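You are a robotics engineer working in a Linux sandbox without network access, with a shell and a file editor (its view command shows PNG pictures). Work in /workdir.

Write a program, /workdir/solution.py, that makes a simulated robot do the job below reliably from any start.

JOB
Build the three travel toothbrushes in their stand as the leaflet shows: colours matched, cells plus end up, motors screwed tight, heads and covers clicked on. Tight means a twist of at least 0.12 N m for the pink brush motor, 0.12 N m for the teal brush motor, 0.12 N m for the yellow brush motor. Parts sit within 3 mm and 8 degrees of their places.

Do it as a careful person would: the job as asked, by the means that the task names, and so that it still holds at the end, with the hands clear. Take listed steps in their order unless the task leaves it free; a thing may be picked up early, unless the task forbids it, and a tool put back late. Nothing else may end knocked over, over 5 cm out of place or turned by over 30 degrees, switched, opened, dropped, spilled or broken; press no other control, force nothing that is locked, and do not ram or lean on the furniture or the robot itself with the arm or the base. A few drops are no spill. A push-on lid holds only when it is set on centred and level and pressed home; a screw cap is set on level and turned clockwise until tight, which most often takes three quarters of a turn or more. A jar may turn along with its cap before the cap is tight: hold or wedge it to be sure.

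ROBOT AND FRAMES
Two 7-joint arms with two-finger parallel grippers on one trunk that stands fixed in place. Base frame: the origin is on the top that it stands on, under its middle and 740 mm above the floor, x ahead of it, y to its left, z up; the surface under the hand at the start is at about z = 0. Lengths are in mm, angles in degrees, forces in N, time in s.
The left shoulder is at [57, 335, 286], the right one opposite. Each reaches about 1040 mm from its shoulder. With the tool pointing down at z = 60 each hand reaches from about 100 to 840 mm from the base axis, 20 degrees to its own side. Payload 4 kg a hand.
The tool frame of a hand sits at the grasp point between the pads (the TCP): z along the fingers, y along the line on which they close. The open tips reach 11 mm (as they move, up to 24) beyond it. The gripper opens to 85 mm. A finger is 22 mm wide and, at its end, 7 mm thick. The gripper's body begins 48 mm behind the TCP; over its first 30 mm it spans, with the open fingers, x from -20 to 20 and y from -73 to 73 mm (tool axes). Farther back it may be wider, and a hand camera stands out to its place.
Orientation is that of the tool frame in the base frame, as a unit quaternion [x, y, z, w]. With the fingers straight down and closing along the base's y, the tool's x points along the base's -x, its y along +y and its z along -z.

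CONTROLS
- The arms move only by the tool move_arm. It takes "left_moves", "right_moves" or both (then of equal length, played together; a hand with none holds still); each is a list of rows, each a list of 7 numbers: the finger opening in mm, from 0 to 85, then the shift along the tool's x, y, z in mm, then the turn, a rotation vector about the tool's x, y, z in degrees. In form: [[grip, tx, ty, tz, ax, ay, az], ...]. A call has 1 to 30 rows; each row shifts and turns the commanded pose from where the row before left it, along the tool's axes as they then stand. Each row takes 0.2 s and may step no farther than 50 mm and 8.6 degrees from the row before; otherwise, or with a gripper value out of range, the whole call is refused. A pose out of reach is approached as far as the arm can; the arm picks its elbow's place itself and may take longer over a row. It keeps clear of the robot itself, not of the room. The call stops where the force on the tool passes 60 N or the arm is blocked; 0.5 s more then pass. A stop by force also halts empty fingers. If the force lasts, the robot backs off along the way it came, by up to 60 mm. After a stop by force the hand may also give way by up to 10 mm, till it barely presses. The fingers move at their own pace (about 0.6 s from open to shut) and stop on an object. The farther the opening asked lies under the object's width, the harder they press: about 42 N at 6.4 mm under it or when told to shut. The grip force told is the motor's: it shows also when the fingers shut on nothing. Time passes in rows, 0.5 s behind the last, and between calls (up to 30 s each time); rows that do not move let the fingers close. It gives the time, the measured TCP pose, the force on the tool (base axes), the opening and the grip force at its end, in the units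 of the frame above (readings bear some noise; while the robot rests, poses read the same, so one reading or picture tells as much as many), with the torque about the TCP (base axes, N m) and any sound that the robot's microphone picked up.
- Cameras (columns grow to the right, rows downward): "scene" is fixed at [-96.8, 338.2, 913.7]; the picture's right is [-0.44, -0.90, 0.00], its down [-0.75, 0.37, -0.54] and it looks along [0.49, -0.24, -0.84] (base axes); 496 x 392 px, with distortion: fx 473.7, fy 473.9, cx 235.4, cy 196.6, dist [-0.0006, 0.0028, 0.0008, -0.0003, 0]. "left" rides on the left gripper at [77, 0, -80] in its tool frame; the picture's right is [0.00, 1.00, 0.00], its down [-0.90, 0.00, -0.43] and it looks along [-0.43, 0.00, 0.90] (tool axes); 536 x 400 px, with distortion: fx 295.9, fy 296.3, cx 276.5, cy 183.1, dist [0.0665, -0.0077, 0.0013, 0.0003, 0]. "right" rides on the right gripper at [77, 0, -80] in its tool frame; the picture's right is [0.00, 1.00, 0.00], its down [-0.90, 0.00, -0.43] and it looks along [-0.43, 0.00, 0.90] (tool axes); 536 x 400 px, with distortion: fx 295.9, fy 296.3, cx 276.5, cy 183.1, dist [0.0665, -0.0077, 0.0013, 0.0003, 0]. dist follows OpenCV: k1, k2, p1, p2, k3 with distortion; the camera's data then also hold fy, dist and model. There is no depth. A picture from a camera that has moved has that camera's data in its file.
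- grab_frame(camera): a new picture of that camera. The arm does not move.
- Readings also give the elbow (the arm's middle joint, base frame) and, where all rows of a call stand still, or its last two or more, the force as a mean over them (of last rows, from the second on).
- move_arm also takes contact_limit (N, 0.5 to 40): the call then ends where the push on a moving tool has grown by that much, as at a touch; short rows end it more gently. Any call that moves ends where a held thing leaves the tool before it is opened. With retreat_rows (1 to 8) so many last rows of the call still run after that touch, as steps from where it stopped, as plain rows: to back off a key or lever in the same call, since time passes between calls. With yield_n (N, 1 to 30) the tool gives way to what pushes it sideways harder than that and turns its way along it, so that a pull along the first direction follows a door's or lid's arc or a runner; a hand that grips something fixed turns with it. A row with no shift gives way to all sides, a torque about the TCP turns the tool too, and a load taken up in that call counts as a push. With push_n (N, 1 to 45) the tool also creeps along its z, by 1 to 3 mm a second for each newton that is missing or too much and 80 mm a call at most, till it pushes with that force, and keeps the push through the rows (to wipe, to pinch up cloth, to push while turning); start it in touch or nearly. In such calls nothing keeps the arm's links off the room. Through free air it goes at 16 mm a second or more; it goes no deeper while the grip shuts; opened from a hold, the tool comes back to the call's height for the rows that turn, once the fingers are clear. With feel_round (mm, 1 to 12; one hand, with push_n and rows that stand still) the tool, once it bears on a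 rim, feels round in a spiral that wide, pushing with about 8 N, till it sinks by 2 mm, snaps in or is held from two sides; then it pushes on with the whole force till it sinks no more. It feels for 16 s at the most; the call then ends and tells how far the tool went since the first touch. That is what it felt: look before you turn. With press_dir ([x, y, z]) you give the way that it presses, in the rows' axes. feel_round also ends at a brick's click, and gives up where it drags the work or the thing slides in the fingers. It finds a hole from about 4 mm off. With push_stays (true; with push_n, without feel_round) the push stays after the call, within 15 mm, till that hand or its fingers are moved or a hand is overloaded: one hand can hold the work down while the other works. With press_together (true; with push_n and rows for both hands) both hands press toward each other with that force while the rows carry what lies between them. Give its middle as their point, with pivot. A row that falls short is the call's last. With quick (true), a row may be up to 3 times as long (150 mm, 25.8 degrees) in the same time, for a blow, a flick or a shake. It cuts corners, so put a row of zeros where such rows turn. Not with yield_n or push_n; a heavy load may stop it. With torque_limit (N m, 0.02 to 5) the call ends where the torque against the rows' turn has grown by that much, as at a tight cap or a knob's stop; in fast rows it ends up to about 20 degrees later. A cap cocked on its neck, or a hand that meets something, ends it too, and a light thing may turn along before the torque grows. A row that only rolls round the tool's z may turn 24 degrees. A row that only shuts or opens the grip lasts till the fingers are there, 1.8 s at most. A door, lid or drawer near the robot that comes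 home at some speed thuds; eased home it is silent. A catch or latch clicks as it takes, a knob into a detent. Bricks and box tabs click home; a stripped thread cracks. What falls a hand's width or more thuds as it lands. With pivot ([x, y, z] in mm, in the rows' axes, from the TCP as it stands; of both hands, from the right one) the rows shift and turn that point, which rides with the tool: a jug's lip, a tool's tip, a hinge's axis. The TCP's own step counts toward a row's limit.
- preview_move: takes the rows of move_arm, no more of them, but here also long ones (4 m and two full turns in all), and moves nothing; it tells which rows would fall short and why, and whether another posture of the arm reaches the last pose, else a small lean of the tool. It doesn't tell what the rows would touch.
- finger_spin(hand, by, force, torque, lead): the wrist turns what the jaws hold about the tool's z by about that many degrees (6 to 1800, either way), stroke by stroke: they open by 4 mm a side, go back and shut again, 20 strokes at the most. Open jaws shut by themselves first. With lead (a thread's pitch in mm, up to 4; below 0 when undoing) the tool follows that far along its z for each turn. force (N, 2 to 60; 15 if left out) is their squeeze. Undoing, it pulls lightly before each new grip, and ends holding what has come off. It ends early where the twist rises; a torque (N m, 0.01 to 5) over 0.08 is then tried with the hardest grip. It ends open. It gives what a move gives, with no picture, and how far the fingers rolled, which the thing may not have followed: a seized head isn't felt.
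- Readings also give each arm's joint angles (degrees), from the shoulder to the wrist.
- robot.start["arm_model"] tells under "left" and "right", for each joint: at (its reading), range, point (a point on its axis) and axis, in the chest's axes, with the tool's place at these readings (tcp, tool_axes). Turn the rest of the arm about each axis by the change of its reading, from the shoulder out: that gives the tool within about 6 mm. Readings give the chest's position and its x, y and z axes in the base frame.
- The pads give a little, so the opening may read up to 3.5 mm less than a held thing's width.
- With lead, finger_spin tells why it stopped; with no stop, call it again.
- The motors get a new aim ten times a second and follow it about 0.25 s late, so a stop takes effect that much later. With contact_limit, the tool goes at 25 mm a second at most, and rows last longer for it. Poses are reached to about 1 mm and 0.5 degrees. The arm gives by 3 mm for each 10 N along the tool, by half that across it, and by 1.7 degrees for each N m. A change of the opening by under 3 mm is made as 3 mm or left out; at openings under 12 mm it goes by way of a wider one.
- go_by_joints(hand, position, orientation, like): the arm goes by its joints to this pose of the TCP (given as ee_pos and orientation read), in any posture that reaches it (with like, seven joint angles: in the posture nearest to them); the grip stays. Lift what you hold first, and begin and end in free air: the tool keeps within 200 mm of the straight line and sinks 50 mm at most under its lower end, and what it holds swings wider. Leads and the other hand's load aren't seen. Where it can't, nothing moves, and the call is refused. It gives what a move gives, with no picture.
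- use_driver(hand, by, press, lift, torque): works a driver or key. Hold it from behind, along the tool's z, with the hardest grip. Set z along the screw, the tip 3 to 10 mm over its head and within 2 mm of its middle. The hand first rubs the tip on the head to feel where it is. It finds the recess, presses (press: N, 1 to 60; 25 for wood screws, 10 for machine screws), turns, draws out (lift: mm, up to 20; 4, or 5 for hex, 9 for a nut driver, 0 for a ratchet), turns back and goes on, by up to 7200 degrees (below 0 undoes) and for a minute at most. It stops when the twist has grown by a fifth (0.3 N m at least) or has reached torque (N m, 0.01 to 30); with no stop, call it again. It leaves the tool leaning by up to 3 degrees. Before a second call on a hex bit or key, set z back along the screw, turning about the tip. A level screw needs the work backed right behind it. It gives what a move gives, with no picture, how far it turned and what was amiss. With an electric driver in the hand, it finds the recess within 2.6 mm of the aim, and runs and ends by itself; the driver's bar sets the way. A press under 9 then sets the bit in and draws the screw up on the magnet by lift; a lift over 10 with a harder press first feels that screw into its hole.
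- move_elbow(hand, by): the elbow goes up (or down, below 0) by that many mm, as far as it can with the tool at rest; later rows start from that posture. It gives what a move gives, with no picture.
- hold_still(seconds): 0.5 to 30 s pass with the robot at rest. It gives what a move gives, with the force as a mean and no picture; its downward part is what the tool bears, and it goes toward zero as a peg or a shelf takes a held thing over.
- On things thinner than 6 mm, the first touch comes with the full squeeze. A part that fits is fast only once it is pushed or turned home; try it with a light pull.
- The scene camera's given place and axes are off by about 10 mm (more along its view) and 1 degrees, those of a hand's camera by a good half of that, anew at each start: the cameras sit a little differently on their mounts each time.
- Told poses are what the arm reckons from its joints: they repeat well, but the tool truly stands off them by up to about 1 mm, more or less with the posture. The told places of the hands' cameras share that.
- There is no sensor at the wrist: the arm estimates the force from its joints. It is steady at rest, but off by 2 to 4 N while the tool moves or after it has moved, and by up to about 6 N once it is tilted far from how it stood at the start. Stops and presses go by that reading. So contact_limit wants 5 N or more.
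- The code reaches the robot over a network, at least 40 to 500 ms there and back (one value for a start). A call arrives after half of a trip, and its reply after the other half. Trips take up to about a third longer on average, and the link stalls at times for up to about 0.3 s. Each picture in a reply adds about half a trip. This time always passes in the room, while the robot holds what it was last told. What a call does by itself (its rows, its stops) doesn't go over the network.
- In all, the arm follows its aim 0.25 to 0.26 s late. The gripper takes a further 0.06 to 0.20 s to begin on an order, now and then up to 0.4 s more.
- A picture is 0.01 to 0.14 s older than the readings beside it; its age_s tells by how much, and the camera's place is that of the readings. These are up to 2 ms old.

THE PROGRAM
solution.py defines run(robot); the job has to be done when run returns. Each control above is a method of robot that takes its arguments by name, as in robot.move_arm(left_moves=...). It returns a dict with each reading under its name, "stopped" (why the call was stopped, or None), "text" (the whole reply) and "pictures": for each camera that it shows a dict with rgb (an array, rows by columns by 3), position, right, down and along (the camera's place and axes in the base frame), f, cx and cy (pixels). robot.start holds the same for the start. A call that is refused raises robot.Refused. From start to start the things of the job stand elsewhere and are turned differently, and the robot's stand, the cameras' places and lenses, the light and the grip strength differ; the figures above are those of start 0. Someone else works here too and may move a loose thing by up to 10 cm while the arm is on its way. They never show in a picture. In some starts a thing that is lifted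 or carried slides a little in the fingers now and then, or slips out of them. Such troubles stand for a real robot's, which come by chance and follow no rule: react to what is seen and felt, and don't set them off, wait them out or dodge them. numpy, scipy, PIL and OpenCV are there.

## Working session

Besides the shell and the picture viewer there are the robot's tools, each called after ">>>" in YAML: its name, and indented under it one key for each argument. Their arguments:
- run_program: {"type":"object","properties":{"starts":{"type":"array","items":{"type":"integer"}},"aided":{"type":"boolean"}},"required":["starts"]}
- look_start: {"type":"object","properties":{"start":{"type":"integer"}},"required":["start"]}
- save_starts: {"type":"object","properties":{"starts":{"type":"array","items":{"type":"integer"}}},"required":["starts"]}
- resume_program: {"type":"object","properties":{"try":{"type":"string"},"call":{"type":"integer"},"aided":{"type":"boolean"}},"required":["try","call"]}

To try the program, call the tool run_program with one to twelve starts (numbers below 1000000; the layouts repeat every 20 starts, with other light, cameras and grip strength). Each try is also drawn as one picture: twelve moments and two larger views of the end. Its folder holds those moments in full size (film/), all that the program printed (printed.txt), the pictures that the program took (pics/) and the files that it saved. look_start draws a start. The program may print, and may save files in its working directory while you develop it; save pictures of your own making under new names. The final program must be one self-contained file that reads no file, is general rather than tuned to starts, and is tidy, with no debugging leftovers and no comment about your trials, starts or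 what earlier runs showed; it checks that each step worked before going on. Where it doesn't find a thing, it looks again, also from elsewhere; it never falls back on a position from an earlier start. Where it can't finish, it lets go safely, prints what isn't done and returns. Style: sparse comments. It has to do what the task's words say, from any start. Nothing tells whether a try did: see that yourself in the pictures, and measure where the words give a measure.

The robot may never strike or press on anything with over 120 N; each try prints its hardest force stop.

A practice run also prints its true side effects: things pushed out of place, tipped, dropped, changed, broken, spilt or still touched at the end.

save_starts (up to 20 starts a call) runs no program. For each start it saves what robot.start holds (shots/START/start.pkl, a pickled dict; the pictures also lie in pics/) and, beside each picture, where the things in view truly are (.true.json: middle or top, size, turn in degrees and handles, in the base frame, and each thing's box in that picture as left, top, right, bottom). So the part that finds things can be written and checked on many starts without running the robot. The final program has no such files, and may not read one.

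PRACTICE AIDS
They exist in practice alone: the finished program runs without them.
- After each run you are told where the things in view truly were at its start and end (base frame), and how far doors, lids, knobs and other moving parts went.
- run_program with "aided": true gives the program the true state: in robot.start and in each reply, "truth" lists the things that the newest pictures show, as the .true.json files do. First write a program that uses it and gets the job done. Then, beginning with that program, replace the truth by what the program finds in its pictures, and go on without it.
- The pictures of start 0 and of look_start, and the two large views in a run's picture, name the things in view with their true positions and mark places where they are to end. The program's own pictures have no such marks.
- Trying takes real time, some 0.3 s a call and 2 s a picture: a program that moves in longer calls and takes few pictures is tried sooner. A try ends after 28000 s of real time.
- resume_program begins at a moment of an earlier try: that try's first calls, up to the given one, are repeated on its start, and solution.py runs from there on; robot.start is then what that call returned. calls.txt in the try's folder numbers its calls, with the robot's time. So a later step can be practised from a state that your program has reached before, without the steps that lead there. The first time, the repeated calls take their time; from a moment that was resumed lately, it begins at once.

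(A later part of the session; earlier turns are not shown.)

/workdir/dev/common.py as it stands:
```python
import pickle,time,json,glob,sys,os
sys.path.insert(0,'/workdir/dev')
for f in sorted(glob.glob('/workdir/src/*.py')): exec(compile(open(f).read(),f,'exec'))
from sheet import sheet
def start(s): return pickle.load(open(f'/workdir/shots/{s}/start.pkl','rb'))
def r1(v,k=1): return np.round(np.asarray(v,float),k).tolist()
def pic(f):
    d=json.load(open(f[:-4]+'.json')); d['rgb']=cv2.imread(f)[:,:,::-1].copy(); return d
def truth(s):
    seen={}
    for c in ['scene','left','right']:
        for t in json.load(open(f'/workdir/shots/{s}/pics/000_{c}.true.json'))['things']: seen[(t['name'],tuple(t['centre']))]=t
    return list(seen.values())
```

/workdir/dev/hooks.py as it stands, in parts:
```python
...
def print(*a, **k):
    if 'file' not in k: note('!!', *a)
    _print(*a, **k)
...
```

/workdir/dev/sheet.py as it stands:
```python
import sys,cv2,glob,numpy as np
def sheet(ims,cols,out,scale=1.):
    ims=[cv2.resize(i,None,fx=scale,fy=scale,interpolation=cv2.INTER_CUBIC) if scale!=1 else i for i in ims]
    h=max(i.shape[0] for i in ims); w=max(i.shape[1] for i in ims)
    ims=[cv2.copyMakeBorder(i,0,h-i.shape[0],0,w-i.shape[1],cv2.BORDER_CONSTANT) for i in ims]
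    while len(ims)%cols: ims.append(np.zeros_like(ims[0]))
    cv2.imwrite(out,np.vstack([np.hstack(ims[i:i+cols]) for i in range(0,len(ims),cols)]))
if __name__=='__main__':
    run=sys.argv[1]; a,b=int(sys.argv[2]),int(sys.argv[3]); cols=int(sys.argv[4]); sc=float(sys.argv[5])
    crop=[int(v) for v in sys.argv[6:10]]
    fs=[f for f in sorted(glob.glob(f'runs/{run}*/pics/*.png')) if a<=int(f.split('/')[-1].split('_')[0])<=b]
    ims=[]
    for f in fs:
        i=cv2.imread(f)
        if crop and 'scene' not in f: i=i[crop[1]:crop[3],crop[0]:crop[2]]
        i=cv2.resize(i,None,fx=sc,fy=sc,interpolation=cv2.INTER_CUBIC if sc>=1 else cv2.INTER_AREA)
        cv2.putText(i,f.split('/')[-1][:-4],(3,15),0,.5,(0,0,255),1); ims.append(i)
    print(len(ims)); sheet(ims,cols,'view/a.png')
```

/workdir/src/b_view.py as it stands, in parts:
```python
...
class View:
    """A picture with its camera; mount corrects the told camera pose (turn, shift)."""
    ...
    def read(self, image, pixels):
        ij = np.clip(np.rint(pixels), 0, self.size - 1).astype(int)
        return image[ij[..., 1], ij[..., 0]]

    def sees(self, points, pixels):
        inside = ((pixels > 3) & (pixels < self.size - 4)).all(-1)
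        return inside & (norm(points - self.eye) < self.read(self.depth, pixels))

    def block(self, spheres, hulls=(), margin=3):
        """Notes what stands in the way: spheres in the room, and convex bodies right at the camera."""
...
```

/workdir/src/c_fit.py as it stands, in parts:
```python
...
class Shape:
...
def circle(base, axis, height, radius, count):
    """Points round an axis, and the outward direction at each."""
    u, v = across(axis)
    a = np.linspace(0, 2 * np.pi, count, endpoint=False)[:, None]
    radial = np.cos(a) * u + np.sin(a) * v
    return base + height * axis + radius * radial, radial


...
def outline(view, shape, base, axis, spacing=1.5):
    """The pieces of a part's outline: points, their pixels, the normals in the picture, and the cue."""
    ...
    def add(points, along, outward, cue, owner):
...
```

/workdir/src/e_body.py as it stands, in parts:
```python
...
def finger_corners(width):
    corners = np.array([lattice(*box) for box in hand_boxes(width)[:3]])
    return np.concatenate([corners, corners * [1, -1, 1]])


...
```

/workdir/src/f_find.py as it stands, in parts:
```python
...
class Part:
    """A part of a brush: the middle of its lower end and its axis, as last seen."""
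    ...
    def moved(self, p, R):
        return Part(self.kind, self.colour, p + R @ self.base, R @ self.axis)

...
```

```bash
cd /workdir; cut -c1-170 runs/022_start0/log.txt | head -150
```

```text
[134|7|66] right mount [-0.11, -0.35, 0.31, -6.13, -0.07, -0.68] [437.65, 72.35, 24.24] 176.3 0.48
[193|8|85] left mount [-0.89, -0.63, -0.06, -1.57, -5.3, -1.35] [438.45, 73.88, 24.2] 176.5 0.85
[193|19|85] search: boards 2 missing [] weak [('teal cover', 0.56)]
[193|19|85] checkpoint 85
[193|19|85] == handle teal brush
[193|20|85]   plan teal handle left 0.7 True
[221|20|93]    refind teal handle [481.7, -84.1, 28.2] [0.0, -0.0, 1.0] 0.89 0.84
[233|21|101]    at grasp [-0.5, 0.1, -0.3] 0.76 0.88 lean -0.0
[236|21|103]    width 24.8 23.5
[239|21|107]    load [-0.4, 0.0, 0.9, -0.1, 0.0, -0.0, -0.0] bias [0.2, -0.2, 0.3, 0.0, -0.4, 0.0, 0.1] 0.79 97 width 24.8
[248|22|114]    measure teal brush [438.4, 73.7, 24.4] [-0.0, -0.0] 1.0 274
[252|22|118]    load [1.6, -0.1, -1.4, -0.1, -0.5, -0.0, -0.0] bias [0.2, -0.2, 0.3, 0.0, -0.4, 0.0, 0.1] 0.61 97 width 24.8
[259|22|123]    TRUE load off (tool) [-0.2, 0.7, -0.5] tilt 0 vs 0.2
[259|22|123]    TRUE [('handle', [-0.4, -0.7], 30.0, 0, 101.0)]
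[261|22|124]    insert handle (0, 0) height 21.3 [0.0, -0.5, -0.6]
[264|22|127]    load [0.6, -0.2, -0.6, -0.2, -0.3, -0.0, 0.0] bias [0.2, -0.2, 0.3, 0.0, -0.4, 0.0, 0.1] 0.75 99 width 24.8
[271|23|134]    measure teal brush [438.5, 73.6, 23.9] [-0.0, -0.0] 1.0 274
[275|23|138]    load [1.4, 0.1, -1.7, -0.2, -0.3, -0.0, 0.0] bias [0.2, -0.2, 0.3, 0.0, -0.4, 0.0, 0.1] 0.62 93 width 24.8
[279|23|140]    TRUE load off (tool) [0.4, 0.9, -0.9] tilt 0 vs 0.2
[279|23|140]    TRUE [('handle', [0.5, -0.6], 30.0, 0, 101.0)]
[281|23|141]    insert handle (0, 0) height 18.4 [0.8, 0.9, 0.3]
[287|23|147]    TRUE load off (tool) [-0.4, 0.2, -1.8] tilt 1 vs 0.3
[287|23|147]    TRUE [('handle', [-1.5, 0.4], 30.0, 1, 101.0)]
[290|23|148]    insert handle (1.3, 0) height 3.9 [-0.1, 0.3, 0.1]
[304|23|158]    measure teal brush [439.1, 74.3, 61.3] [0.5, 0.2] 0.77 239
[304|23|158]    gauge handle 3.2 0.77 239
[304|23|158] checkpoint 158
[304|23|158] == handle yellow brush
[304|24|158]   plan yellow handle left 1.7 True
[322|24|166]    refind yellow handle [749.0, 96.4, 27.9] [-0.0, -0.0, 1.0] 0.99 0.88
[334|25|174]    at grasp [0.6, 0.9, 0.0] 0.71 0.93 lean 14.7
[336|25|176]    width 24.8 23.9
[340|25|180]    load [-0.4, -0.2, 0.9, 0.1, -0.3, -0.0, -0.0] bias [-1.6, 0.2, 0.4, 0.0, 0.5, -0.0, 0.1] 0.63 109 width 24.8
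[350|25|187]    measure yellow brush [508.3, 69.3, 24.4] [-0.0, 0.0] 1.0 274
[352|25|190]    load [-0.7, 0.1, 0.5, 0.1, 0.1, -0.0, -0.0] bias [-1.6, 0.2, 0.4, 0.0, 0.5, -0.0, 0.1] 0.68 109 width 24.8
[360|26|195]    TRUE load off (tool) [0.9, 0.6, -1.1] tilt 0 vs 0.2
[360|26|195]    TRUE [('handle', [-0.3, -1.3], 30.0, 0, -151.0)]
[363|26|196]    insert handle (0, 0) height 4.7 [0.2, 1.9, -0.3]
[376|26|206]    measure yellow brush [508.4, 68.8, 61.7] [0.2, -0.4] 0.84 240
[376|26|206]    gauge handle 3.7 0.84 240
[376|26|206] checkpoint 206
[376|26|206] == handle pink brush
[376|26|206]   plan pink handle left 20.1 False
[391|27|214]    refind pink handle [448.2, 0.3, 28.3] [0.0, 0.01, 1.0] 0.96 0.93
[391|27|214]   plan pink handle left 0.8 True
[410|28|223]    refind pink handle [448.3, 0.5, 28.4] [0.0, -0.0, 1.0] 0.97 0.93
[423|28|231]    at grasp [-0.1, 0.0, -0.1] 0.84 0.94 lean -0.1
[425|28|233]    width 24.4 23.7
[429|28|237]    load [-3.7, 0.2, 5.1, -0.2, 2.2, -0.0, -0.1] bias [2.9, -0.2, -4.1, 0.1, -2.2, 0.0, 0.1] 0.59 96 width 24.4
[437|29|244]    measure pink brush [368.6, 77.9, 24.5] [0.0, 0.0] 1.0 274
[440|29|247]    load [-3.2, 0.1, 4.8, -0.0, 2.3, -0.0, -0.1] bias [2.9, -0.2, -4.1, 0.1, -2.2, 0.0, 0.1] 0.71 96 width 24.4
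[443|29|249]    TRUE load off (tool) [0.7, 1.0, -1.0] tilt 0 vs 0.2
[443|29|249]    TRUE [('handle', [-0.6, -0.9], 30.0, 0, -176.0)]
[447|29|250]    insert handle (0, 0) height 3.9 [-0.4, 0.2, 0.0]
[460|30|260]    measure pink brush [368.6, 77.8, 61.0] [0.2, -0.1] 0.81 238
[460|30|260]    gauge handle 2.9 0.81 238
[460|30|260] checkpoint 260
[460|30|260] == cell teal brush
[460|31|260]   plan cell left 0.2 True
[478|32|268]    refind cell [589.5, 148.0, 23.7] [0.01, 0.0, 1.0] 0.9 0.87
[488|32|274]    at grasp [-0.0, -0.4, 0.0] 0.92 0.8 lean -0.3
[490|32|276]    width 14.0 26.6
[494|33|280]    load [0.1, -0.2, 0.7, 0.0, 0.0, 0.0, -0.0] bias [1.1, 0.1, -2.5, -0.0, -1.6, -0.0, 0.1] 0.93 44 width 14.0
[511|33|289]    measure teal brush [439.1, 74.4, 60.9] [0.9, 0.4] 0.8 236
[515|34|293]    load [-0.6, 0.0, 1.2, -0.1, 0.4, -0.0, -0.0] bias [1.1, 0.1, -2.5, -0.0, -1.6, -0.0, 0.1] 0.96 45 width 14.0
[517|34|295]    TRUE load off (tool) [-0.8, 0.4, -1.0] tilt 1 vs 0.9
[517|34|295]    TRUE [('handle', [-0.7, -1.2], 4.0, 0, 100.0), ('cell', [-0.6, -0.6], 68.0, 1, -114.0)]
[522|34|296]    insert cell (0, 0) height 28.8 [-0.6, -0.9, 0.4]
[535|34|306]    measure teal brush [439.1, 74.4, 61.4] [1.0, 0.6] 0.72 236
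[535|34|306]    cell 0.75 0.0
[535|34|306] checkpoint 306
[535|34|306] == cell yellow brush
[535|35|306]   plan cell left 0.2 True
[554|36|316]    refind cell [650.6, 128.0, 23.5] [0.0, -0.0, 1.0] 0.88 0.86
[564|36|322]    at grasp [-0.4, 0.4, 0.0] 0.9 0.83 lean -0.1
[567|36|324]    width 14.0 26.5
[571|36|328]    load [0.3, -0.3, 0.2, 0.1, -0.3, 0.0, 0.0] bias [0.3, 0.0, -1.5, 0.1, -1.4, 0.0, 0.0] 1.0 45 width 14.0
[587|37|337]    measure yellow brush [508.4, 68.7, 61.6] [0.4, -0.6] 0.79 239
[592|38|341]    load [-0.0, -0.1, 0.2, -0.0, -0.3, 0.0, -0.0] bias [0.3, 0.0, -1.5, 0.1, -1.4, 0.0, 0.0] 1.0 43 width 14.0
[594|38|343]    TRUE load off (tool) [1.1, 0.8, -0.9] tilt 1 vs 0.6
[594|38|343]    TRUE [('cell', [-0.6, -1.4], 68.0, 1, -64.0), ('handle', [-0.2, -2.0], 4.0, 0, -152.0)]
[598|38|344]    insert cell (0, 0) height 28.8 [0.4, 0.7, 0.1]
[612|38|354]    measure yellow brush [508.3, 68.5, 61.4] [0.4, -0.3] 0.78 239
[612|38|354]    cell 0.8 0.0
[612|38|354] checkpoint 354
[612|38|354] == cell pink brush
[612|39|354]   plan cell left 0.4 True
[632|39|362]    refind cell [646.2, -22.1, 31.5] [0.0, 0.01, 1.0] 0.72 0.71
[644|40|370]    at grasp [0.1, -0.3, 0.0] 0.75 0.69 lean -0.4
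[646|40|372]    width 14.0 26.4
[650|40|376]    load [0.7, -0.3, -1.2, 0.0, -0.2, -0.0, 0.1] bias [0.3, 0.4, -1.0, -0.2, -1.0, -0.0, 0.0] 1.0 46 width 14.0
[666|41|384]    measure pink brush [368.9, 77.9, 61.5] [0.3, -0.2] 0.83 238
[670|41|388]    load [0.9, 0.0, -1.4, -0.0, -0.3, -0.0, 0.1] bias [0.3, 0.4, -1.0, -0.2, -1.0, -0.0, 0.0] 1.0 46 width 14.0
[674|41|391]    TRUE load off (tool) [-1.3, 0.3, -0.9] tilt 0 vs 0.5
[674|41|391]    TRUE [('handle', [-0.7, -1.0], 4.0, 0, -175.0), ('cell', [-1.0, -0.8], 68.0, 0, 23.0)]
[678|41|392]    insert cell (0, 0) height 28.5 [-1.2, -0.7, 0.6]
[691|41|402]    measure pink brush [368.8, 78.0, 61.2] [0.4, 0.0] 0.78 239
[691|41|402]    cell 0.54 0.0
[691|41|402] checkpoint 402
[691|41|402] == ring teal brush
[691|43|402]   plan ring left 0.9 True
[711|44|411]    refind ring [602.6, 17.6, 18.0] [0.0, -0.01, 1.0] 0.84 0.7
[723|44|418]    at grasp [-0.3, 0.0, 0.3] 0.56 0.52 lean -0.3
[725|44|420]    width 26.8 16.2
[728|45|424]    load [0.3, 0.1, -0.1, 0.0, 0.4, 0.0, -0.1] bias [1.1, -0.1, -1.8, 0.0, -2.4, 0.0, 0.1] 0.76 76 width 26.8
[736|45|430]    measure teal brush [439.3, 74.1, 61.9] [0.9, 0.6] 0.68 236
[739|45|433]    load [0.2, 0.0, -0.4, -0.0, 0.4, -0.0, -0.1] bias [1.1, -0.1, -1.8, 0.0, -2.4, 0.0, 0.1] 0.68 77 width 26.8
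[744|46|438]    TRUE load off (tool) [-0.2, 0.7, -0.8] tilt 1 vs 1.2
[744|46|438]    TRUE [('handle', [-0.8, -0.8], 4.0, 0, 100.0), ('cell', [0.2, -0.8], 8.0, 0, -121.0), ('ring', [-0.4, -0.2], 67.0, 1, -165.0)]
[747|46|439]    insert ring (0, 0) height 47.3 [-0.5, 0.2, 0.1]
[761|46|449]    measure teal brush [439.8, 74.5, 62.0] [2.0, 0.1] 0.77 224
[761|46|449]    gauge ring 47.7 0.96 85
[761|46|449] checkpoint 449
[761|46|449] == ring yellow brush
[761|47|449]   plan ring left 0.9 True
[780|48|459]    refind ring [661.1, 17.8, 18.3] [0.01, -0.01, 1.0] 0.85 0.66
[794|48|468]    at grasp [-0.1, 0.1, 0.3] 0.51 0.5 lean -0.4
[796|48|470]    width 26.8 19.9
[800|48|474]    load [-0.2, 0.1, 0.1, -0.0, 0.2, -0.0, -0.1] bias [1.1, -0.0, -1.5, 0.0, -2.3, 0.0, 0.1] 0.7 76 width 26.8
[807|49|480]    measure yellow brush [508.0, 68.6, 61.2] [-0.0, -0.5] 0.72 236
[810|49|483]    load [0.1, 0.1, 0.1, -0.0, 0.0, -0.0, -0.1] bias [1.1, -0.0, -1.5, 0.0, -2.3, 0.0, 0.1] 0.68 77 width 26.8
[816|49|488]    TRUE load off (tool) [1.7, 0.6, -0.6] tilt 0 vs 0.6
[816|49|488]    TRUE [('cell', [-0.0, -1.8], 8.0, 0, -62.0), ('ring', [-1.0, -1.5], 67.0, 0, 179.0), ('handle', [-0.0, -1.8], 4.0, 0, -152.0)]
[819|49|489]    insert ring (0, 0) height 47.9 [0.1, -0.3, 0.9]
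[832|50|499]    measure yellow brush [507.8, 68.5, 61.8] [-0.4, -1.7] 0.83 220
[832|50|499]    gauge ring 47.9 0.95 84
[832|50|499] checkpoint 499
[832|50|499] == ring pink brush
[832|50|499]   plan ring left 2.3 True
[854|51|510]    refind ring [719.3, 17.6, 18.4] [0.0, -0.01, 1.0] 0.84 0.65
[866|52|518]    at grasp [0.1, 0.2, 0.2] 0.71 0.43 lean 15.5
[868|52|520]    width 27.2 20.2
[872|52|524]    load [-0.3, 0.1, 0.1, -0.0, -0.3, 0.0, -0.2] bias [1.5, 0.0, -1.5, 0.0, -2.0, -0.0, 0.2] 0.65 77 width 27.2
[882|52|531]    measure pink brush [369.0, 77.7, 61.4] [0.6, 0.1] 0.77 237
[885|53|534]    load [-0.6, 0.0, -0.1, -0.0, -0.5, 0.0, -0.1] bias [1.5, 0.0, -1.5, 0.0, -2.0, -0.0, 0.2] 0.68 79 width 27.2
[890|53|539]    TRUE load off (tool) [-1.0, 0.8, -0.8] tilt 1 vs 0.7
[890|53|539]    TRUE [('handle', [-0.7, -0.7], 4.0, 0, -175.0), ('ring', [-1.1, -0.7], 67.0, 1, 120.0), ('cell', [-0.7, -0.7], 8.0, 0, 16.0)]
[893|53|540]    insert ring (0, 0) height 48.2 [0.2, 0.1, 0.3]
[906|53|550]    measure pink brush [368.5, 78.1, 61.4] [-0.1, -0.0] 0.85 225
[906|53|550]    gauge ring 47.5 0.94 84
[906|53|550] checkpoint 550
[906|53|550] == motor teal brush
[906|54|550]   plan teal motor left 3.1 True
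[915|54|557]    refind teal motor [101.6, 163.9, 12.2] [0.9, -0.43, -0.01] 0.89 0.88
[936|54|566]    at grasp [-0.6, 0.6, -0.5] 0.93 0.94 lean 45.4
[939|54|568]    width 25.6 32.4
[942|55|572]    load [-0.1, -0.3, 0.2, 0.1, -0.1, -0.1, 0.0] bias [-1.2, 0.6, 2.5, -0.1, -0.0, 0.1, -0.0] 0.88 59 width 25.6
[959|56|581]    measure teal brush [439.7, 74.4, 62.2] [1.8, 0.2] 0.7 214
[964|56|585]    load [-0.9, -0.6, 0.5, 0.1, -0.5, -0.1, 0.0] bias [-1.2, 0.6, 2.5, -0.1, -0.0, 0.1, -0.0] 0.75 57 width 25.6
[966|56|587]    TRUE load off (tool) [1.5, -0.2, -1.1] tilt 2 vs 1.8
```

```bash
cd /workdir; cut -c1-200 runs/022_start0/log.txt | sed -n '151,235p' | grep -v "load \[" ; ls -la --time-style=full-iso runs/022_start0 | awk '{print $7,$9,$5}' | sort | sed -n '2,5p;$p'
```

```text
[966|56|587]    TRUE [('handle', [-0.8, -1.3], 4.0, 0, 100.0), ('cell', [0.2, -1.3], 8.0, 0, -121.0), ('ring', [-0.3, -0.4], 48.0, 0, -165.0), ('motor', [-0.9, -1.5], 70.0, 2, -120.0)]
[968|56|588]    insert motor (0, 0) height 56.1 [0.0, 1.6, -0.5]
[982|56|598]    measure teal brush [437.9, 74.5, 119.5] [0.2, 0.2] 0.78 274
[982|56|598]    gauge motor 55.3 0.91 182
[1004|57|604]    stroke False turned 180.5 sunk 1.4 [-1.1, -0.4, 9.1] [0.06, -0.17, 0.06]
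[1007|57|607]    TRUE [('handle', [-0.6, -1.2], 4.0, 0, 87.0), ('cell', [0.4, -1.2], 8.0, 0, -135.0), ('ring', [-0.6, -1.3], 48.0, 0, -178.0), ('motor', [-0.8, -1.4], 55.0, 0, 16.0)]
[1026|57|615]    stroke False turned 177.4 sunk 1.2 [-0.4, -0.1, 10.3] [0.03, -0.04, 0.04]
[1029|57|618]    TRUE [('handle', [-0.6, -1.2], 4.0, 0, 80.0), ('cell', [0.4, -1.2], 8.0, 0, -141.0), ('ring', [-0.6, -1.3], 48.0, 0, 176.0), ('motor', [-0.8, -1.4], 54.0, 0, 153.0)]
[1048|57|626]    stroke False turned 177.0 sunk 1.5 [-1.7, 0.4, 7.5] [0.01, -0.12, -0.06]
[1051|57|629]    TRUE [('handle', [-0.6, -1.2], 4.0, 0, 72.0), ('cell', [0.4, -1.2], 8.0, 0, -149.0), ('ring', [-0.6, -1.3], 48.0, 0, 168.0), ('motor', [-0.8, -1.4], 52.0, 0, -71.0)]
[1057|57|631] !! teal brush, motor: the left hand doesn't get to its place
[1070|57|641]    measure teal brush [437.9, 74.5, 117.8] [-0.1, 0.0] 0.74 271
[1070|57|641]    gauge motor 52.9 0.91 182
[1091|57|648]    stroke False turned 180.2 sunk 0.4 [-1.0, 1.2, 7.8] [-0.14, -0.13, 0.13]
[1093|57|651]    TRUE [('handle', [-0.0, -1.5], 4.0, 0, -78.0), ('cell', [-1.0, -0.5], 8.0, 0, 61.0), ('ring', [0.0, -1.5], 48.0, 0, 17.0), ('motor', [0.1, -1.5], 52.0, 0, 65.0)]
[1108|57|659]    stroke False turned 19.1 sunk 0.0 [-2.0, 1.9, 12.4] [0.34, -0.14, -0.04]
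[1110|57|662]    TRUE [('handle', [-1.0, -1.5], 4.0, 0, -103.0), ('cell', [-1.0, -0.5], 8.0, 0, 36.0), ('ring', [-1.0, -1.5], 48.0, 0, -8.0), ('motor', [-0.9, -1.5], 52.0, 0, 41.0)]
[1123|57|670]    stroke False turned 19.4 sunk 0.2 [-1.8, 1.3, 8.4] [-0.06, -0.33, 0.08]
[1125|57|673]    TRUE [('handle', [-1.0, -1.5], 4.0, 0, -126.0), ('cell', [-1.0, -0.5], 8.0, 0, 13.0), ('ring', [-1.0, -1.5], 48.0, 0, -31.0), ('motor', [-0.9, -1.5], 52.0, 0, 17.0)]
[1138|58|681]    measure teal brush [437.3, 74.7, 114.5] [-0.4, 0.5] 0.78 273
[1138|58|681]    gauge motor 52.0 0.92 181
[1138|58|681] checkpoint 681
[1138|58|681] == motor yellow brush
[1138|58|681]   plan yellow motor left 4.4 True
[1150|58|688]    refind yellow motor [153.4, -128.9, 11.9] [-0.71, 0.7, 0.01] 0.88 0.95
[1168|59|697]    at grasp [-0.4, 0.0, -0.0] 0.75 0.91 lean 59.2
[1171|59|699]    width 26.0 32.5
[1186|60|710]    measure yellow brush [508.0, 68.7, 61.2] [0.2, -0.4] 0.83 214
[1195|60|718]    TRUE load off (tool) [0.7, -63.9, 37.7] tilt 0 vs 0.5
[1195|60|718]    TRUE [('cell', [0.1, -1.9], 8.0, 0, -62.0), ('ring', [-1.0, -0.7], 48.0, 0, 178.0), ('handle', [0.1, -1.9], 4.0, 0, -152.0)]
[1198|60|719]    insert motor (0, 0) height 55.4 [-1.2, -0.9, 2.2]
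[1213|60|729]    measure yellow brush [509.0, 70.4, 119.2] [0.2, -0.3] 0.78 274
[1213|60|729]    gauge motor 55.9 0.87 181
[1238|61|736]    stroke False turned 204.0 sunk 1.4 [-2.5, -0.8, 9.1] [0.21, 0.08, -0.04]
[1240|61|739]    TRUE [('cell', [0.4, -1.8], 8.0, 0, -67.0), ('ring', [-0.7, -1.7], 48.0, 0, 173.0), ('handle', [0.4, -1.8], 4.0, 0, -158.0)]
[1258|61|747]    stroke False turned 179.0 sunk 1.4 [-2.8, 0.6, 9.5] [0.07, 0.02, 0.03]
[1261|61|750]    TRUE [('cell', [0.4, -1.8], 8.0, 0, -71.0), ('ring', [-0.7, -1.7], 48.0, 0, 168.0), ('handle', [-0.6, -1.8], 4.0, 0, -162.0)]
[1281|61|758]    stroke False turned 178.8 sunk 1.4 [-1.4, 1.0, 8.9] [0.07, 0.12, -0.02]
[1284|61|761]    TRUE [('cell', [-0.6, -1.8], 8.0, 0, -77.0), ('ring', [-0.7, -1.7], 48.0, 0, 162.0), ('handle', [-0.6, -1.8], 4.0, 0, -168.0)]
[1302|61|768]    stroke False turned 179.6 sunk 0.4 [-2.6, 0.7, 12.2] [0.08, 0.0, 0.07]
[1305|61|771]    TRUE [('cell', [-0.6, -1.8], 8.0, 0, 148.0), ('ring', [-0.7, -2.7], 48.0, 0, 27.0), ('handle', [-0.6, -2.8], 4.0, 0, 57.0)]
[1311|61|773] !! yellow brush, motor: the left hand doesn't get to its place
[1327|61|784]    measure yellow brush [508.6, 70.3, 118.7] [-0.1, 0.7] 0.77 273
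[1327|61|784]    gauge motor 53.0 0.93 181
[1356|62|794]    stroke False turned 186.3 sunk 0.2 [-2.6, 1.6, 11.0] [0.12, -0.08, -0.01]
[1359|62|797]    TRUE [('cell', [-0.7, -1.3], 8.0, 0, -75.0), ('ring', [-0.7, -0.5], 48.0, 0, 163.0), ('handle', [-0.7, -0.3], 4.0, 0, -166.0)]
[1370|62|803]    stroke False turned 21.6 sunk 0.0 [-2.1, 0.9, 11.6] [0.03, -0.2, 0.05]
[1373|62|806]    TRUE [('cell', [-1.7, -0.3], 8.0, 0, -99.0), ('ring', [-0.7, -0.5], 48.0, 0, 138.0), ('handle', [-0.7, -0.3], 4.0, 0, 169.0)]
[1386|62|814]    stroke False turned 21.8 sunk 0.1 [-2.1, 0.4, 11.4] [0.09, -0.12, -0.01]
[1388|62|817]    TRUE [('cell', [-0.7, -0.3], 8.0, 0, -124.0), ('ring', [0.3, -0.5], 48.0, 0, 113.0), ('handle', [-0.7, -0.3], 4.0, 0, 145.0)]
[1401|62|825]    measure yellow brush [508.6, 70.2, 114.7] [-0.0, 0.3] 0.74 270
[1401|62|825]    gauge motor 52.2 0.88 181
[1401|62|825] checkpoint 825
[1401|62|825] == motor pink brush
[1401|62|825]   plan pink motor left 20.8 False
[1411|63|832]    refind pink motor [229.4, 199.4, 13.0] [-0.75, 0.66, 0.0] 0.86 0.93
[1423|63|840]    at grasp [0.2, -0.2, -0.1] 0.98 0.91 lean 119.7
[1426|63|842]    width 25.6 36.6
[1442|63|851]   plan pink motor left 20.3 False
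[1454|64|858]    refind pink motor [389.6, 238.5, 13.3] [-0.97, 0.26, -0.0] 0.82 0.92
[1466|64|866]    at grasp [0.4, -0.5, -0.3] 0.97 0.95 lean 105.2
[1469|64|868]    width 25.2 32.9
[1482|64|876]   plan pink motor left 20.2 False
[1495|65|883]    refind pink motor [418.3, 241.6, 12.2] [-0.97, 0.24, 0.0] 0.95 0.95
[1507|65|891]    at grasp [-0.0, -0.2, 0.1] 0.96 0.95 lean 105.0
[1509|65|893]    width 25.2 32.8
[1522|65|901]   plan pink motor left 20.2 False
[1535|66|908]    refind pink motor [421.6, 240.2, 12.2] [-0.97, 0.25, 0.0] 0.86 0.95
[1547|66|916]    at grasp [-0.1, -0.2, 0.1] 0.95 0.95 lean 104.9
[1550|66|918]    width 25.6 32.7
[1563|66|926]   plan pink motor left 20.2 False
[1576|66|933]    refind pink motor [420.9, 240.1, 12.6] [-0.97, 0.25, 0.0] 0.87 0.95
[1588|67|941]    at grasp [0.2, -0.2, -0.1] 0.93 0.95 lean 104.9
[1590|67|943]    width 25.6 32.4
[1604|67|951]   plan pink motor left 20.2 False
[1617|67|958]    refind pink motor [419.9, 241.3, 12.9] [-0.97, 0.24, 0.0] 0.84 0.95
[1629|67|966]    at grasp [0.2, -0.2, -0.2] 0.99 0.95 lean 104.9
[1632|67|968]    width 25.6 32.5
[1644|68|975] !! pink brush, motor: no good hold on the motor was found
[1646|68|977]   plan pink motor left 20.2 False
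[1658|68|984]    refind pink motor [421.1, 240.7, 12.9] [-0.97, 0.25, -0.0] 0.85 0.95
[1671|68|992]    at grasp [0.4, -0.4, -0.2] 0.94 0.95 lean 105.0
[1673|68|994]    width 25.2 32.9
00:00:00.000000000 calls.txt 47025
00:00:00.000000000 film.png 1335128
06:40:21.152801388 .. 4096
06:40:21.162026393 solution.py 86830
07:27:07.248919744 . 4096
```

```bash
cd /workdir; for d in runs/020_start* runs/021_start*; do echo $d $(stat -c '%y' $d/solution.py | cut -c12-19) $(stat -c '%y' $d/shots.pkl | cut -c12-19) $(stat -c '%y' $d | cut -c12-19); done; sed -n '620,633p' runs/022_start0/calls.txt; nproc; grep -c . runs/022_start0/calls.txt; awk '{print $2,$3}' runs/022_start0/calls.txt | head -3
```

```text
runs/020_start0 05:46:24 05:47:28 05:47:34
runs/020_start1 05:46:24 05:47:37 05:47:43
runs/020_start5 05:46:25 05:47:27 05:47:32
runs/020_start7 05:46:25 05:47:29 05:47:34
runs/021_start0 06:23:00 06:25:15 06:25:23
runs/021_start3 06:23:00 06:25:23 06:25:30
620 1034.6 s move_arm
621 1035.8 s move_arm
622 1037.0 s move_arm
623 1038.2 s move_arm
624 1040.0 s move_arm
625 1041.8 s move_arm
626 1048.2 s move_arm
627 1049.8 s move_arm
628 1050.8 s move_arm
629 1050.9 s grab_frame
630 1054.2 s move_arm
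631 1056.6 s move_arm
632 1058.0 s move_arm
633 1059.0 s move_arm
2
2024
1.4 s
2.6 s
6.1 s
```

```bash
cd /workdir; cut -c1-110 runs/013_start0/printed.txt | grep -v "^\[" | awk 'NR<75' | cut -c1-60 | paste - - - | column -t -s$'\t' | cut -c1-200; grep -h "rel " runs/009_start0/printed.txt runs/010_start0/printed.txt runs/011_start0/printed.txt | sed 's/.*rel/rel/; s/stand.*//' | tr '\n' ';' | cut -c1-1500
```

```text
rel 210.0 tool -63.9 ;rel 210.0 tool 140.1 ;rel 240.0 tool 109.8 ;rel 268.0 tool 80.0 ;rel 296.0 tool 50.1 ;rel 325.0 tool 20.0 ;rel 354.0 tool -10.0 ;rel 24.0 tool -40.2 ;rel 23.0 tool 140.0 ;rel 52.0 tool 110.2 ;rel 81.0 tool 80.3 ;rel 110.0 tool 50.3 ;rel 138.0 tool 20.1 ;rel 166.0 tool -9.8 ;rel 194.0 tool -40.0 ;rel 194.0 tool 140.2 ;rel 223.0 tool 110.4 ;rel 251.0 tool 80.3 ;rel 279.0 tool 50.6 ;rel 308.0 tool 20.2 ;rel 336.0 tool -9.8 ;rel 6.0 tool -39.8 ;rel 6.0 tool -39.8 ;rel 6.0 tool 140.0 ;rel 19.0 tool 125.2 ;rel 33.0 tool 110.0 ;rel 46.0 tool 95.2 ;rel 60.0 tool 79.9 ;rel 67.0 tool 65.1 ;rel 67.0 tool 50.1 ;rel 68.0 tool 35.1 ;rel 68.0 tool 20.0 ;rel 67.0 tool 5.3 ;rel 67.0 tool 140.1 ;rel 72.0 tool 125.0 ;rel 71.0 tool 110.1 ;rel 72.0 tool 95.2 ;rel 72.0 tool 80.0 ;rel 72.0 tool 65.0 ;rel 72.0 tool 140.0 ;rel 74.0 tool 124.8 ;rel 76.0 tool 109.9 ;rel 77.0 tool 94.9 ;rel 78.0 tool 79.9 ;rel 80.0 tool 65.0 ;rel 6.0 tool -39.8 ;rel 5.0 tool 140.2 ;rel 43.0 tool 100.1 ;rel 69.0 tool 60.0 ;rel 69.0 tool 20.0 ;rel 69.0 tool 139.9 ;rel 76.0 tool 116.1 ;rel 77.0 tool 92.1 ;rel 76.0 tool 139.8 ;rel 79.0 tool 116.2 ;rel 80.0 tool 92.1 ;rel 81.0 tool 139.8 ;rel 83.0 tool 116.2 ;rel 83.0 tool 92.3 ;bash: column: command not found
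```

```bash
cd /workdir; grep -v "^\[" runs/013_start0/printed.txt | awk '{printf "%s %s %s %s Lz %s Rz %s | ", $1,$2,$3,$4,$6,$8} NR%4==0{print ""}' | head -24 | cut -c1-200
```

```text
True    Lz  Rz  | handle 164.0 motor (158.0, Lz 77.0, Rz 0) | handle 177.0 motor (171.0, Lz 149.0, Rz 1) | best [14.3, 36.4, 0.0, Lz -102.6, Rz 151.7] | 
(5.0, 177.0, 172.0)  Lz  Rz  | (48.0, 176.0, 128.0)  Lz  Rz  | 0 1 0 (50.0, Lz 128.0) Rz -0.1 | 0 1 1 (53.0, Lz 127.0) Rz -0.08 | 
0 1 2 (55.0, Lz 127.0) Rz -0.08 | 0 1 3 (56.0, Lz 128.0) Rz -0.03 | 0 1 4 (58.0, Lz 128.0) Rz -0.06 | 0 1 5 (60.0, Lz 128.0) Rz 0.07 | 
0 1 6 (62.0, Lz 128.0) Rz 0.02 | 0 1 7 (64.0, Lz 128.0) Rz 0.11 | 0 1 8 (66.0, Lz 128.0) Rz 0.06 | 0 1 9 (68.0, Lz 128.0) Rz 0.07 | 
0 1 10 (70.0, Lz 128.0) Rz 0.21 | 0 1 11 (71.0, Lz 128.0) Rz 0.26 | 0 1 12 (71.0, Lz 128.0) Rz 0.17 | 0 1 13 (71.0, Lz 128.0) Rz 0.21 | 
0 1 14 (71.0, Lz 128.0) Rz 0.17 | 0 1 15 (71.0, Lz 128.0) Rz 0.05 | 0 -1 0 (70.0, Lz 127.0) Rz -0.29 | 0 -1 1 (68.0, Lz 127.0) Rz -0.13 | 
0 -1 2 (66.0, Lz 127.0) Rz -0.11 | 0 -1 3 (64.0, Lz 127.0) Rz -0.01 | 0 -1 4 (61.0, Lz 128.0) Rz -0.09 | 0 -1 5 (59.0, Lz 128.0) Rz 0.01 | 
0 -1 6 (57.0, Lz 128.0) Rz 0.02 | 0 -1 7 (55.0, Lz 128.0) Rz 0.1 | 0 -1 8 (53.0, Lz 128.0) Rz 0.05 | 0 -1 9 (51.0, Lz 128.0) Rz -0.02 | 
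0 -1 10 (49.0, Lz 128.0) Rz 0.0 | 0 -1 11 (47.0, Lz 128.0) Rz -0.04 | 0 -1 12 (45.0, Lz 128.0) Rz 0.03 | 0 -1 13 (43.0, Lz 128.0) Rz -0.06 | 
0 -1 14 (41.0, Lz 128.0) Rz -0.06 | 0 -1 15 (39.0, Lz 128.0) Rz -0.04 | 1 1 0 (41.0, Lz 128.0) Rz -0.06 | 1 1 1 (43.0, Lz 128.0) Rz -0.01 | 
1 1 2 (45.0, Lz 128.0) Rz 0.01 | 1 1 3 (47.0, Lz 128.0) Rz 0.06 | 1 1 4 (49.0, Lz 128.0) Rz 0.0 | 1 1 5 (51.0, Lz 128.0) Rz 0.04 | 
1 1 6 (53.0, Lz 128.0) Rz 0.02 | 1 1 7 (55.0, Lz 128.0) Rz 0.05 | 1 1 8 (57.0, Lz 128.0) Rz 0.02 | 1 1 9 (58.0, Lz 128.0) Rz 0.04 | 
1 1 10 (61.0, Lz 128.0) Rz 0.07 | 1 1 11 (62.0, Lz 128.0) Rz 0.21 | 1 1 12 (64.0, Lz 128.0) Rz 0.11 | 1 1 13 (66.0, Lz 128.0) Rz 0.22 | 
1 1 14 (67.0, Lz 128.0) Rz 0.2 | 1 1 15 (69.0, Lz 128.0) Rz 0.31 | 1 1 16 (71.0, Lz 128.0) Rz 0.26 | 1 1 17 (73.0, Lz 128.0) Rz 0.32 | 
1 1 18 (74.0, Lz 128.0) Rz 0.37 | 1 -1 0 (74.0, Lz 127.0) Rz -0.28 | 1 -1 1 (72.0, Lz 127.0) Rz -0.32 | 1 -1 2 (70.0, Lz 127.0) Rz -0.24 | 
1 -1 3 (68.0, Lz 127.0) Rz -0.19 | 1 -1 4 (66.0, Lz 127.0) Rz -0.12 | 1 -1 5 (63.0, Lz 128.0) Rz -0.01 | 1 -1 6 (61.0, Lz 128.0) Rz -0.04 | 
1 -1 7 (59.0, Lz 128.0) Rz 0.02 | 1 -1 8 (57.0, Lz 128.0) Rz 0.04 | 1 -1 9 (55.0, Lz 128.0) Rz 0.07 | 1 -1 10 (53.0, Lz 128.0) Rz 0.06 | 
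1 -1 11 (51.0, Lz 128.0) Rz 0.08 | 1 -1 12 (49.0, Lz 128.0) Rz 0.06 | 1 -1 13 (47.0, Lz 128.0) Rz 0.07 | 1 -1 14 (45.0, Lz 128.0) Rz 0.09 | 
1 -1 15 (43.0, Lz 128.0) Rz 0.09 | 1 -1 16 (41.0, Lz 128.0) Rz 0.03 | 1 -1 17 (39.0, Lz 128.0) Rz 0.02 | 1 -1 18 (37.0, Lz 128.0) Rz 0.0 | 
2 1 0 (39.0, Lz 128.0) Rz 0.01 | 2 1 1 (41.0, Lz 128.0) Rz 0.02 | 2 1 2 (43.0, Lz 128.0) Rz 0.05 | 2 1 3 (45.0, Lz 128.0) Rz 0.07 | 
2 1 4 (47.0, Lz 128.0) Rz 0.05 | 2 1 5 (49.0, Lz 128.0) Rz 0.03 | 2 1 6 (51.0, Lz 128.0) Rz 0.03 | 2 1 7 (53.0, Lz 128.0) Rz 0.11 | 
2 1 8 (55.0, Lz 128.0) Rz 0.04 | 2 1 9 (57.0, Lz 128.0) Rz 0.06 | 2 1 10 (59.0, Lz 128.0) Rz 0.04 | 2 1 11 (61.0, Lz 128.0) Rz 0.01 | 
2 1 12 (63.0, Lz 128.0) Rz 0.07 | 2 1 13 (65.0, Lz 128.0) Rz 0.11 | 2 1 14 (66.0, Lz 128.0) Rz 0.11 | 2 1 15 (68.0, Lz 128.0) Rz 0.25 | 
2 1 16 (70.0, Lz 128.0) Rz 0.25 | 2 1 17 (72.0, Lz 128.0) Rz 0.35 | 2 1 18 (74.0, Lz 128.0) Rz 0.35 | 2 1 19 (75.0, Lz 129.0) Rz 0.39 | 
```

```bash
cd /workdir; python3 - <<'E'
import collections
L=[l.split() for l in open('runs/022_start0/calls.txt')][85:825]
d=collections.defaultdict(list)
for a,b in zip(L,L[1:]): d[b[3]].append(float(b[1])-float(a[1]))
for k,v in d.items(): print(k,len(v),round(sum(v)),round(sum(v)/len(v),2))
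print(' '.join(f"{b[3][:4]}{float(b[1])-float(a[1]):.1f}" for a,b in zip(L[72:125],L[73:126])))
E
cat > dev/load.py <<'E'
exec(open('/workdir/dev/common.py').read())
def note(*a): pass
def shots(run,s):
    out=[]
    with open(glob.glob(f'/workdir/runs/{run}_start{s}*/shots.pks')[0],'rb') as f:
        while True:
            try: p=pickle.load(f)
            except Exception: break
            out.append(p)
    return out
def view(p,mount=None,load=False):
    q=dict(p,rgb=cv2.imdecode(p['rgb'],1)); v=View(q,p['mount'] if mount is None else mount); s=v.side=p['side']; r=p['read']
    v.p=np.array(r[s+'_ee_pos']); v.Rt=Rotation.from_quat(r[s+'_orientation']).as_matrix(); v.width=r[s+'_grip_width']
    v.hulls=list(v.p+finger_corners(v.width)@v.Rt.T)
    return v.block(np.zeros((0,4)),v.hulls)
def bgr(p): return cv2.imdecode(p['rgb'],1)[:,:,::-1].copy()
E
python3 - <<'E'
exec(open('/workdir/dev/load.py').read())
S=shots('022',0); ims=[]
done=set()
for p in S:
    if p['stack'][0]=='insert' and p['step'][0] not in done or (p['stack'][0]=='insert' and p['n'] in (195,718)):
        done.add(p['step'][0]); im=bgr(p); v=view(p); k,c,b,a=p['load']; h=Part(k,c,b,a).moved(v.p,v.Rt)
        im=cv2.resize(im[100:400,130:430],None,fx=1.6,fy=1.6,interpolation=cv2.INTER_CUBIC)
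        for pts,px,n,cue in outline(v,h.shape,h.base,h.axis):
            for q,ok in zip(px,v.sees(pts,px)): cv2.circle(im,tuple(((q-(130,100))*1.6+0.3).astype(int)),1,(0,255,0) if ok else (0,0,255),-1)
        ims.append(im)
sheet(ims,3,'/workdir/view/a.png')
E
```

```text
go_by_joints 155 464 3.0
move_arm 434 714 1.64
grab_frame 150 16 0.11
move2.1 go_b4.3 move0.9 grab0.2 go_b1.4 go_b8.0 move1.0 grab0.1 move1.8 go_b0.9 move0.8 move5.0 move1.4 move1.2 move1.2 grab0.0 move1.4 move1.0 grab0.1 move1.5 move1.6 grab0.1 go_b4.8 go_b1.2 move1.0 grab0.1 go_b1.9 move1.0 grab0.1 go_b1.6 move1.2 grab0.1 move3.3 move1.2 move1.2 move1.2 grab0.1 move3.1 move1.2 move1.0 move1.4 move1.2 go_b1.2 move1.0 grab0.1 go_b5.1 move1.1 grab0.1 move1.7 go_b4.8 move1.0 grab0.1 go_b5.2
```

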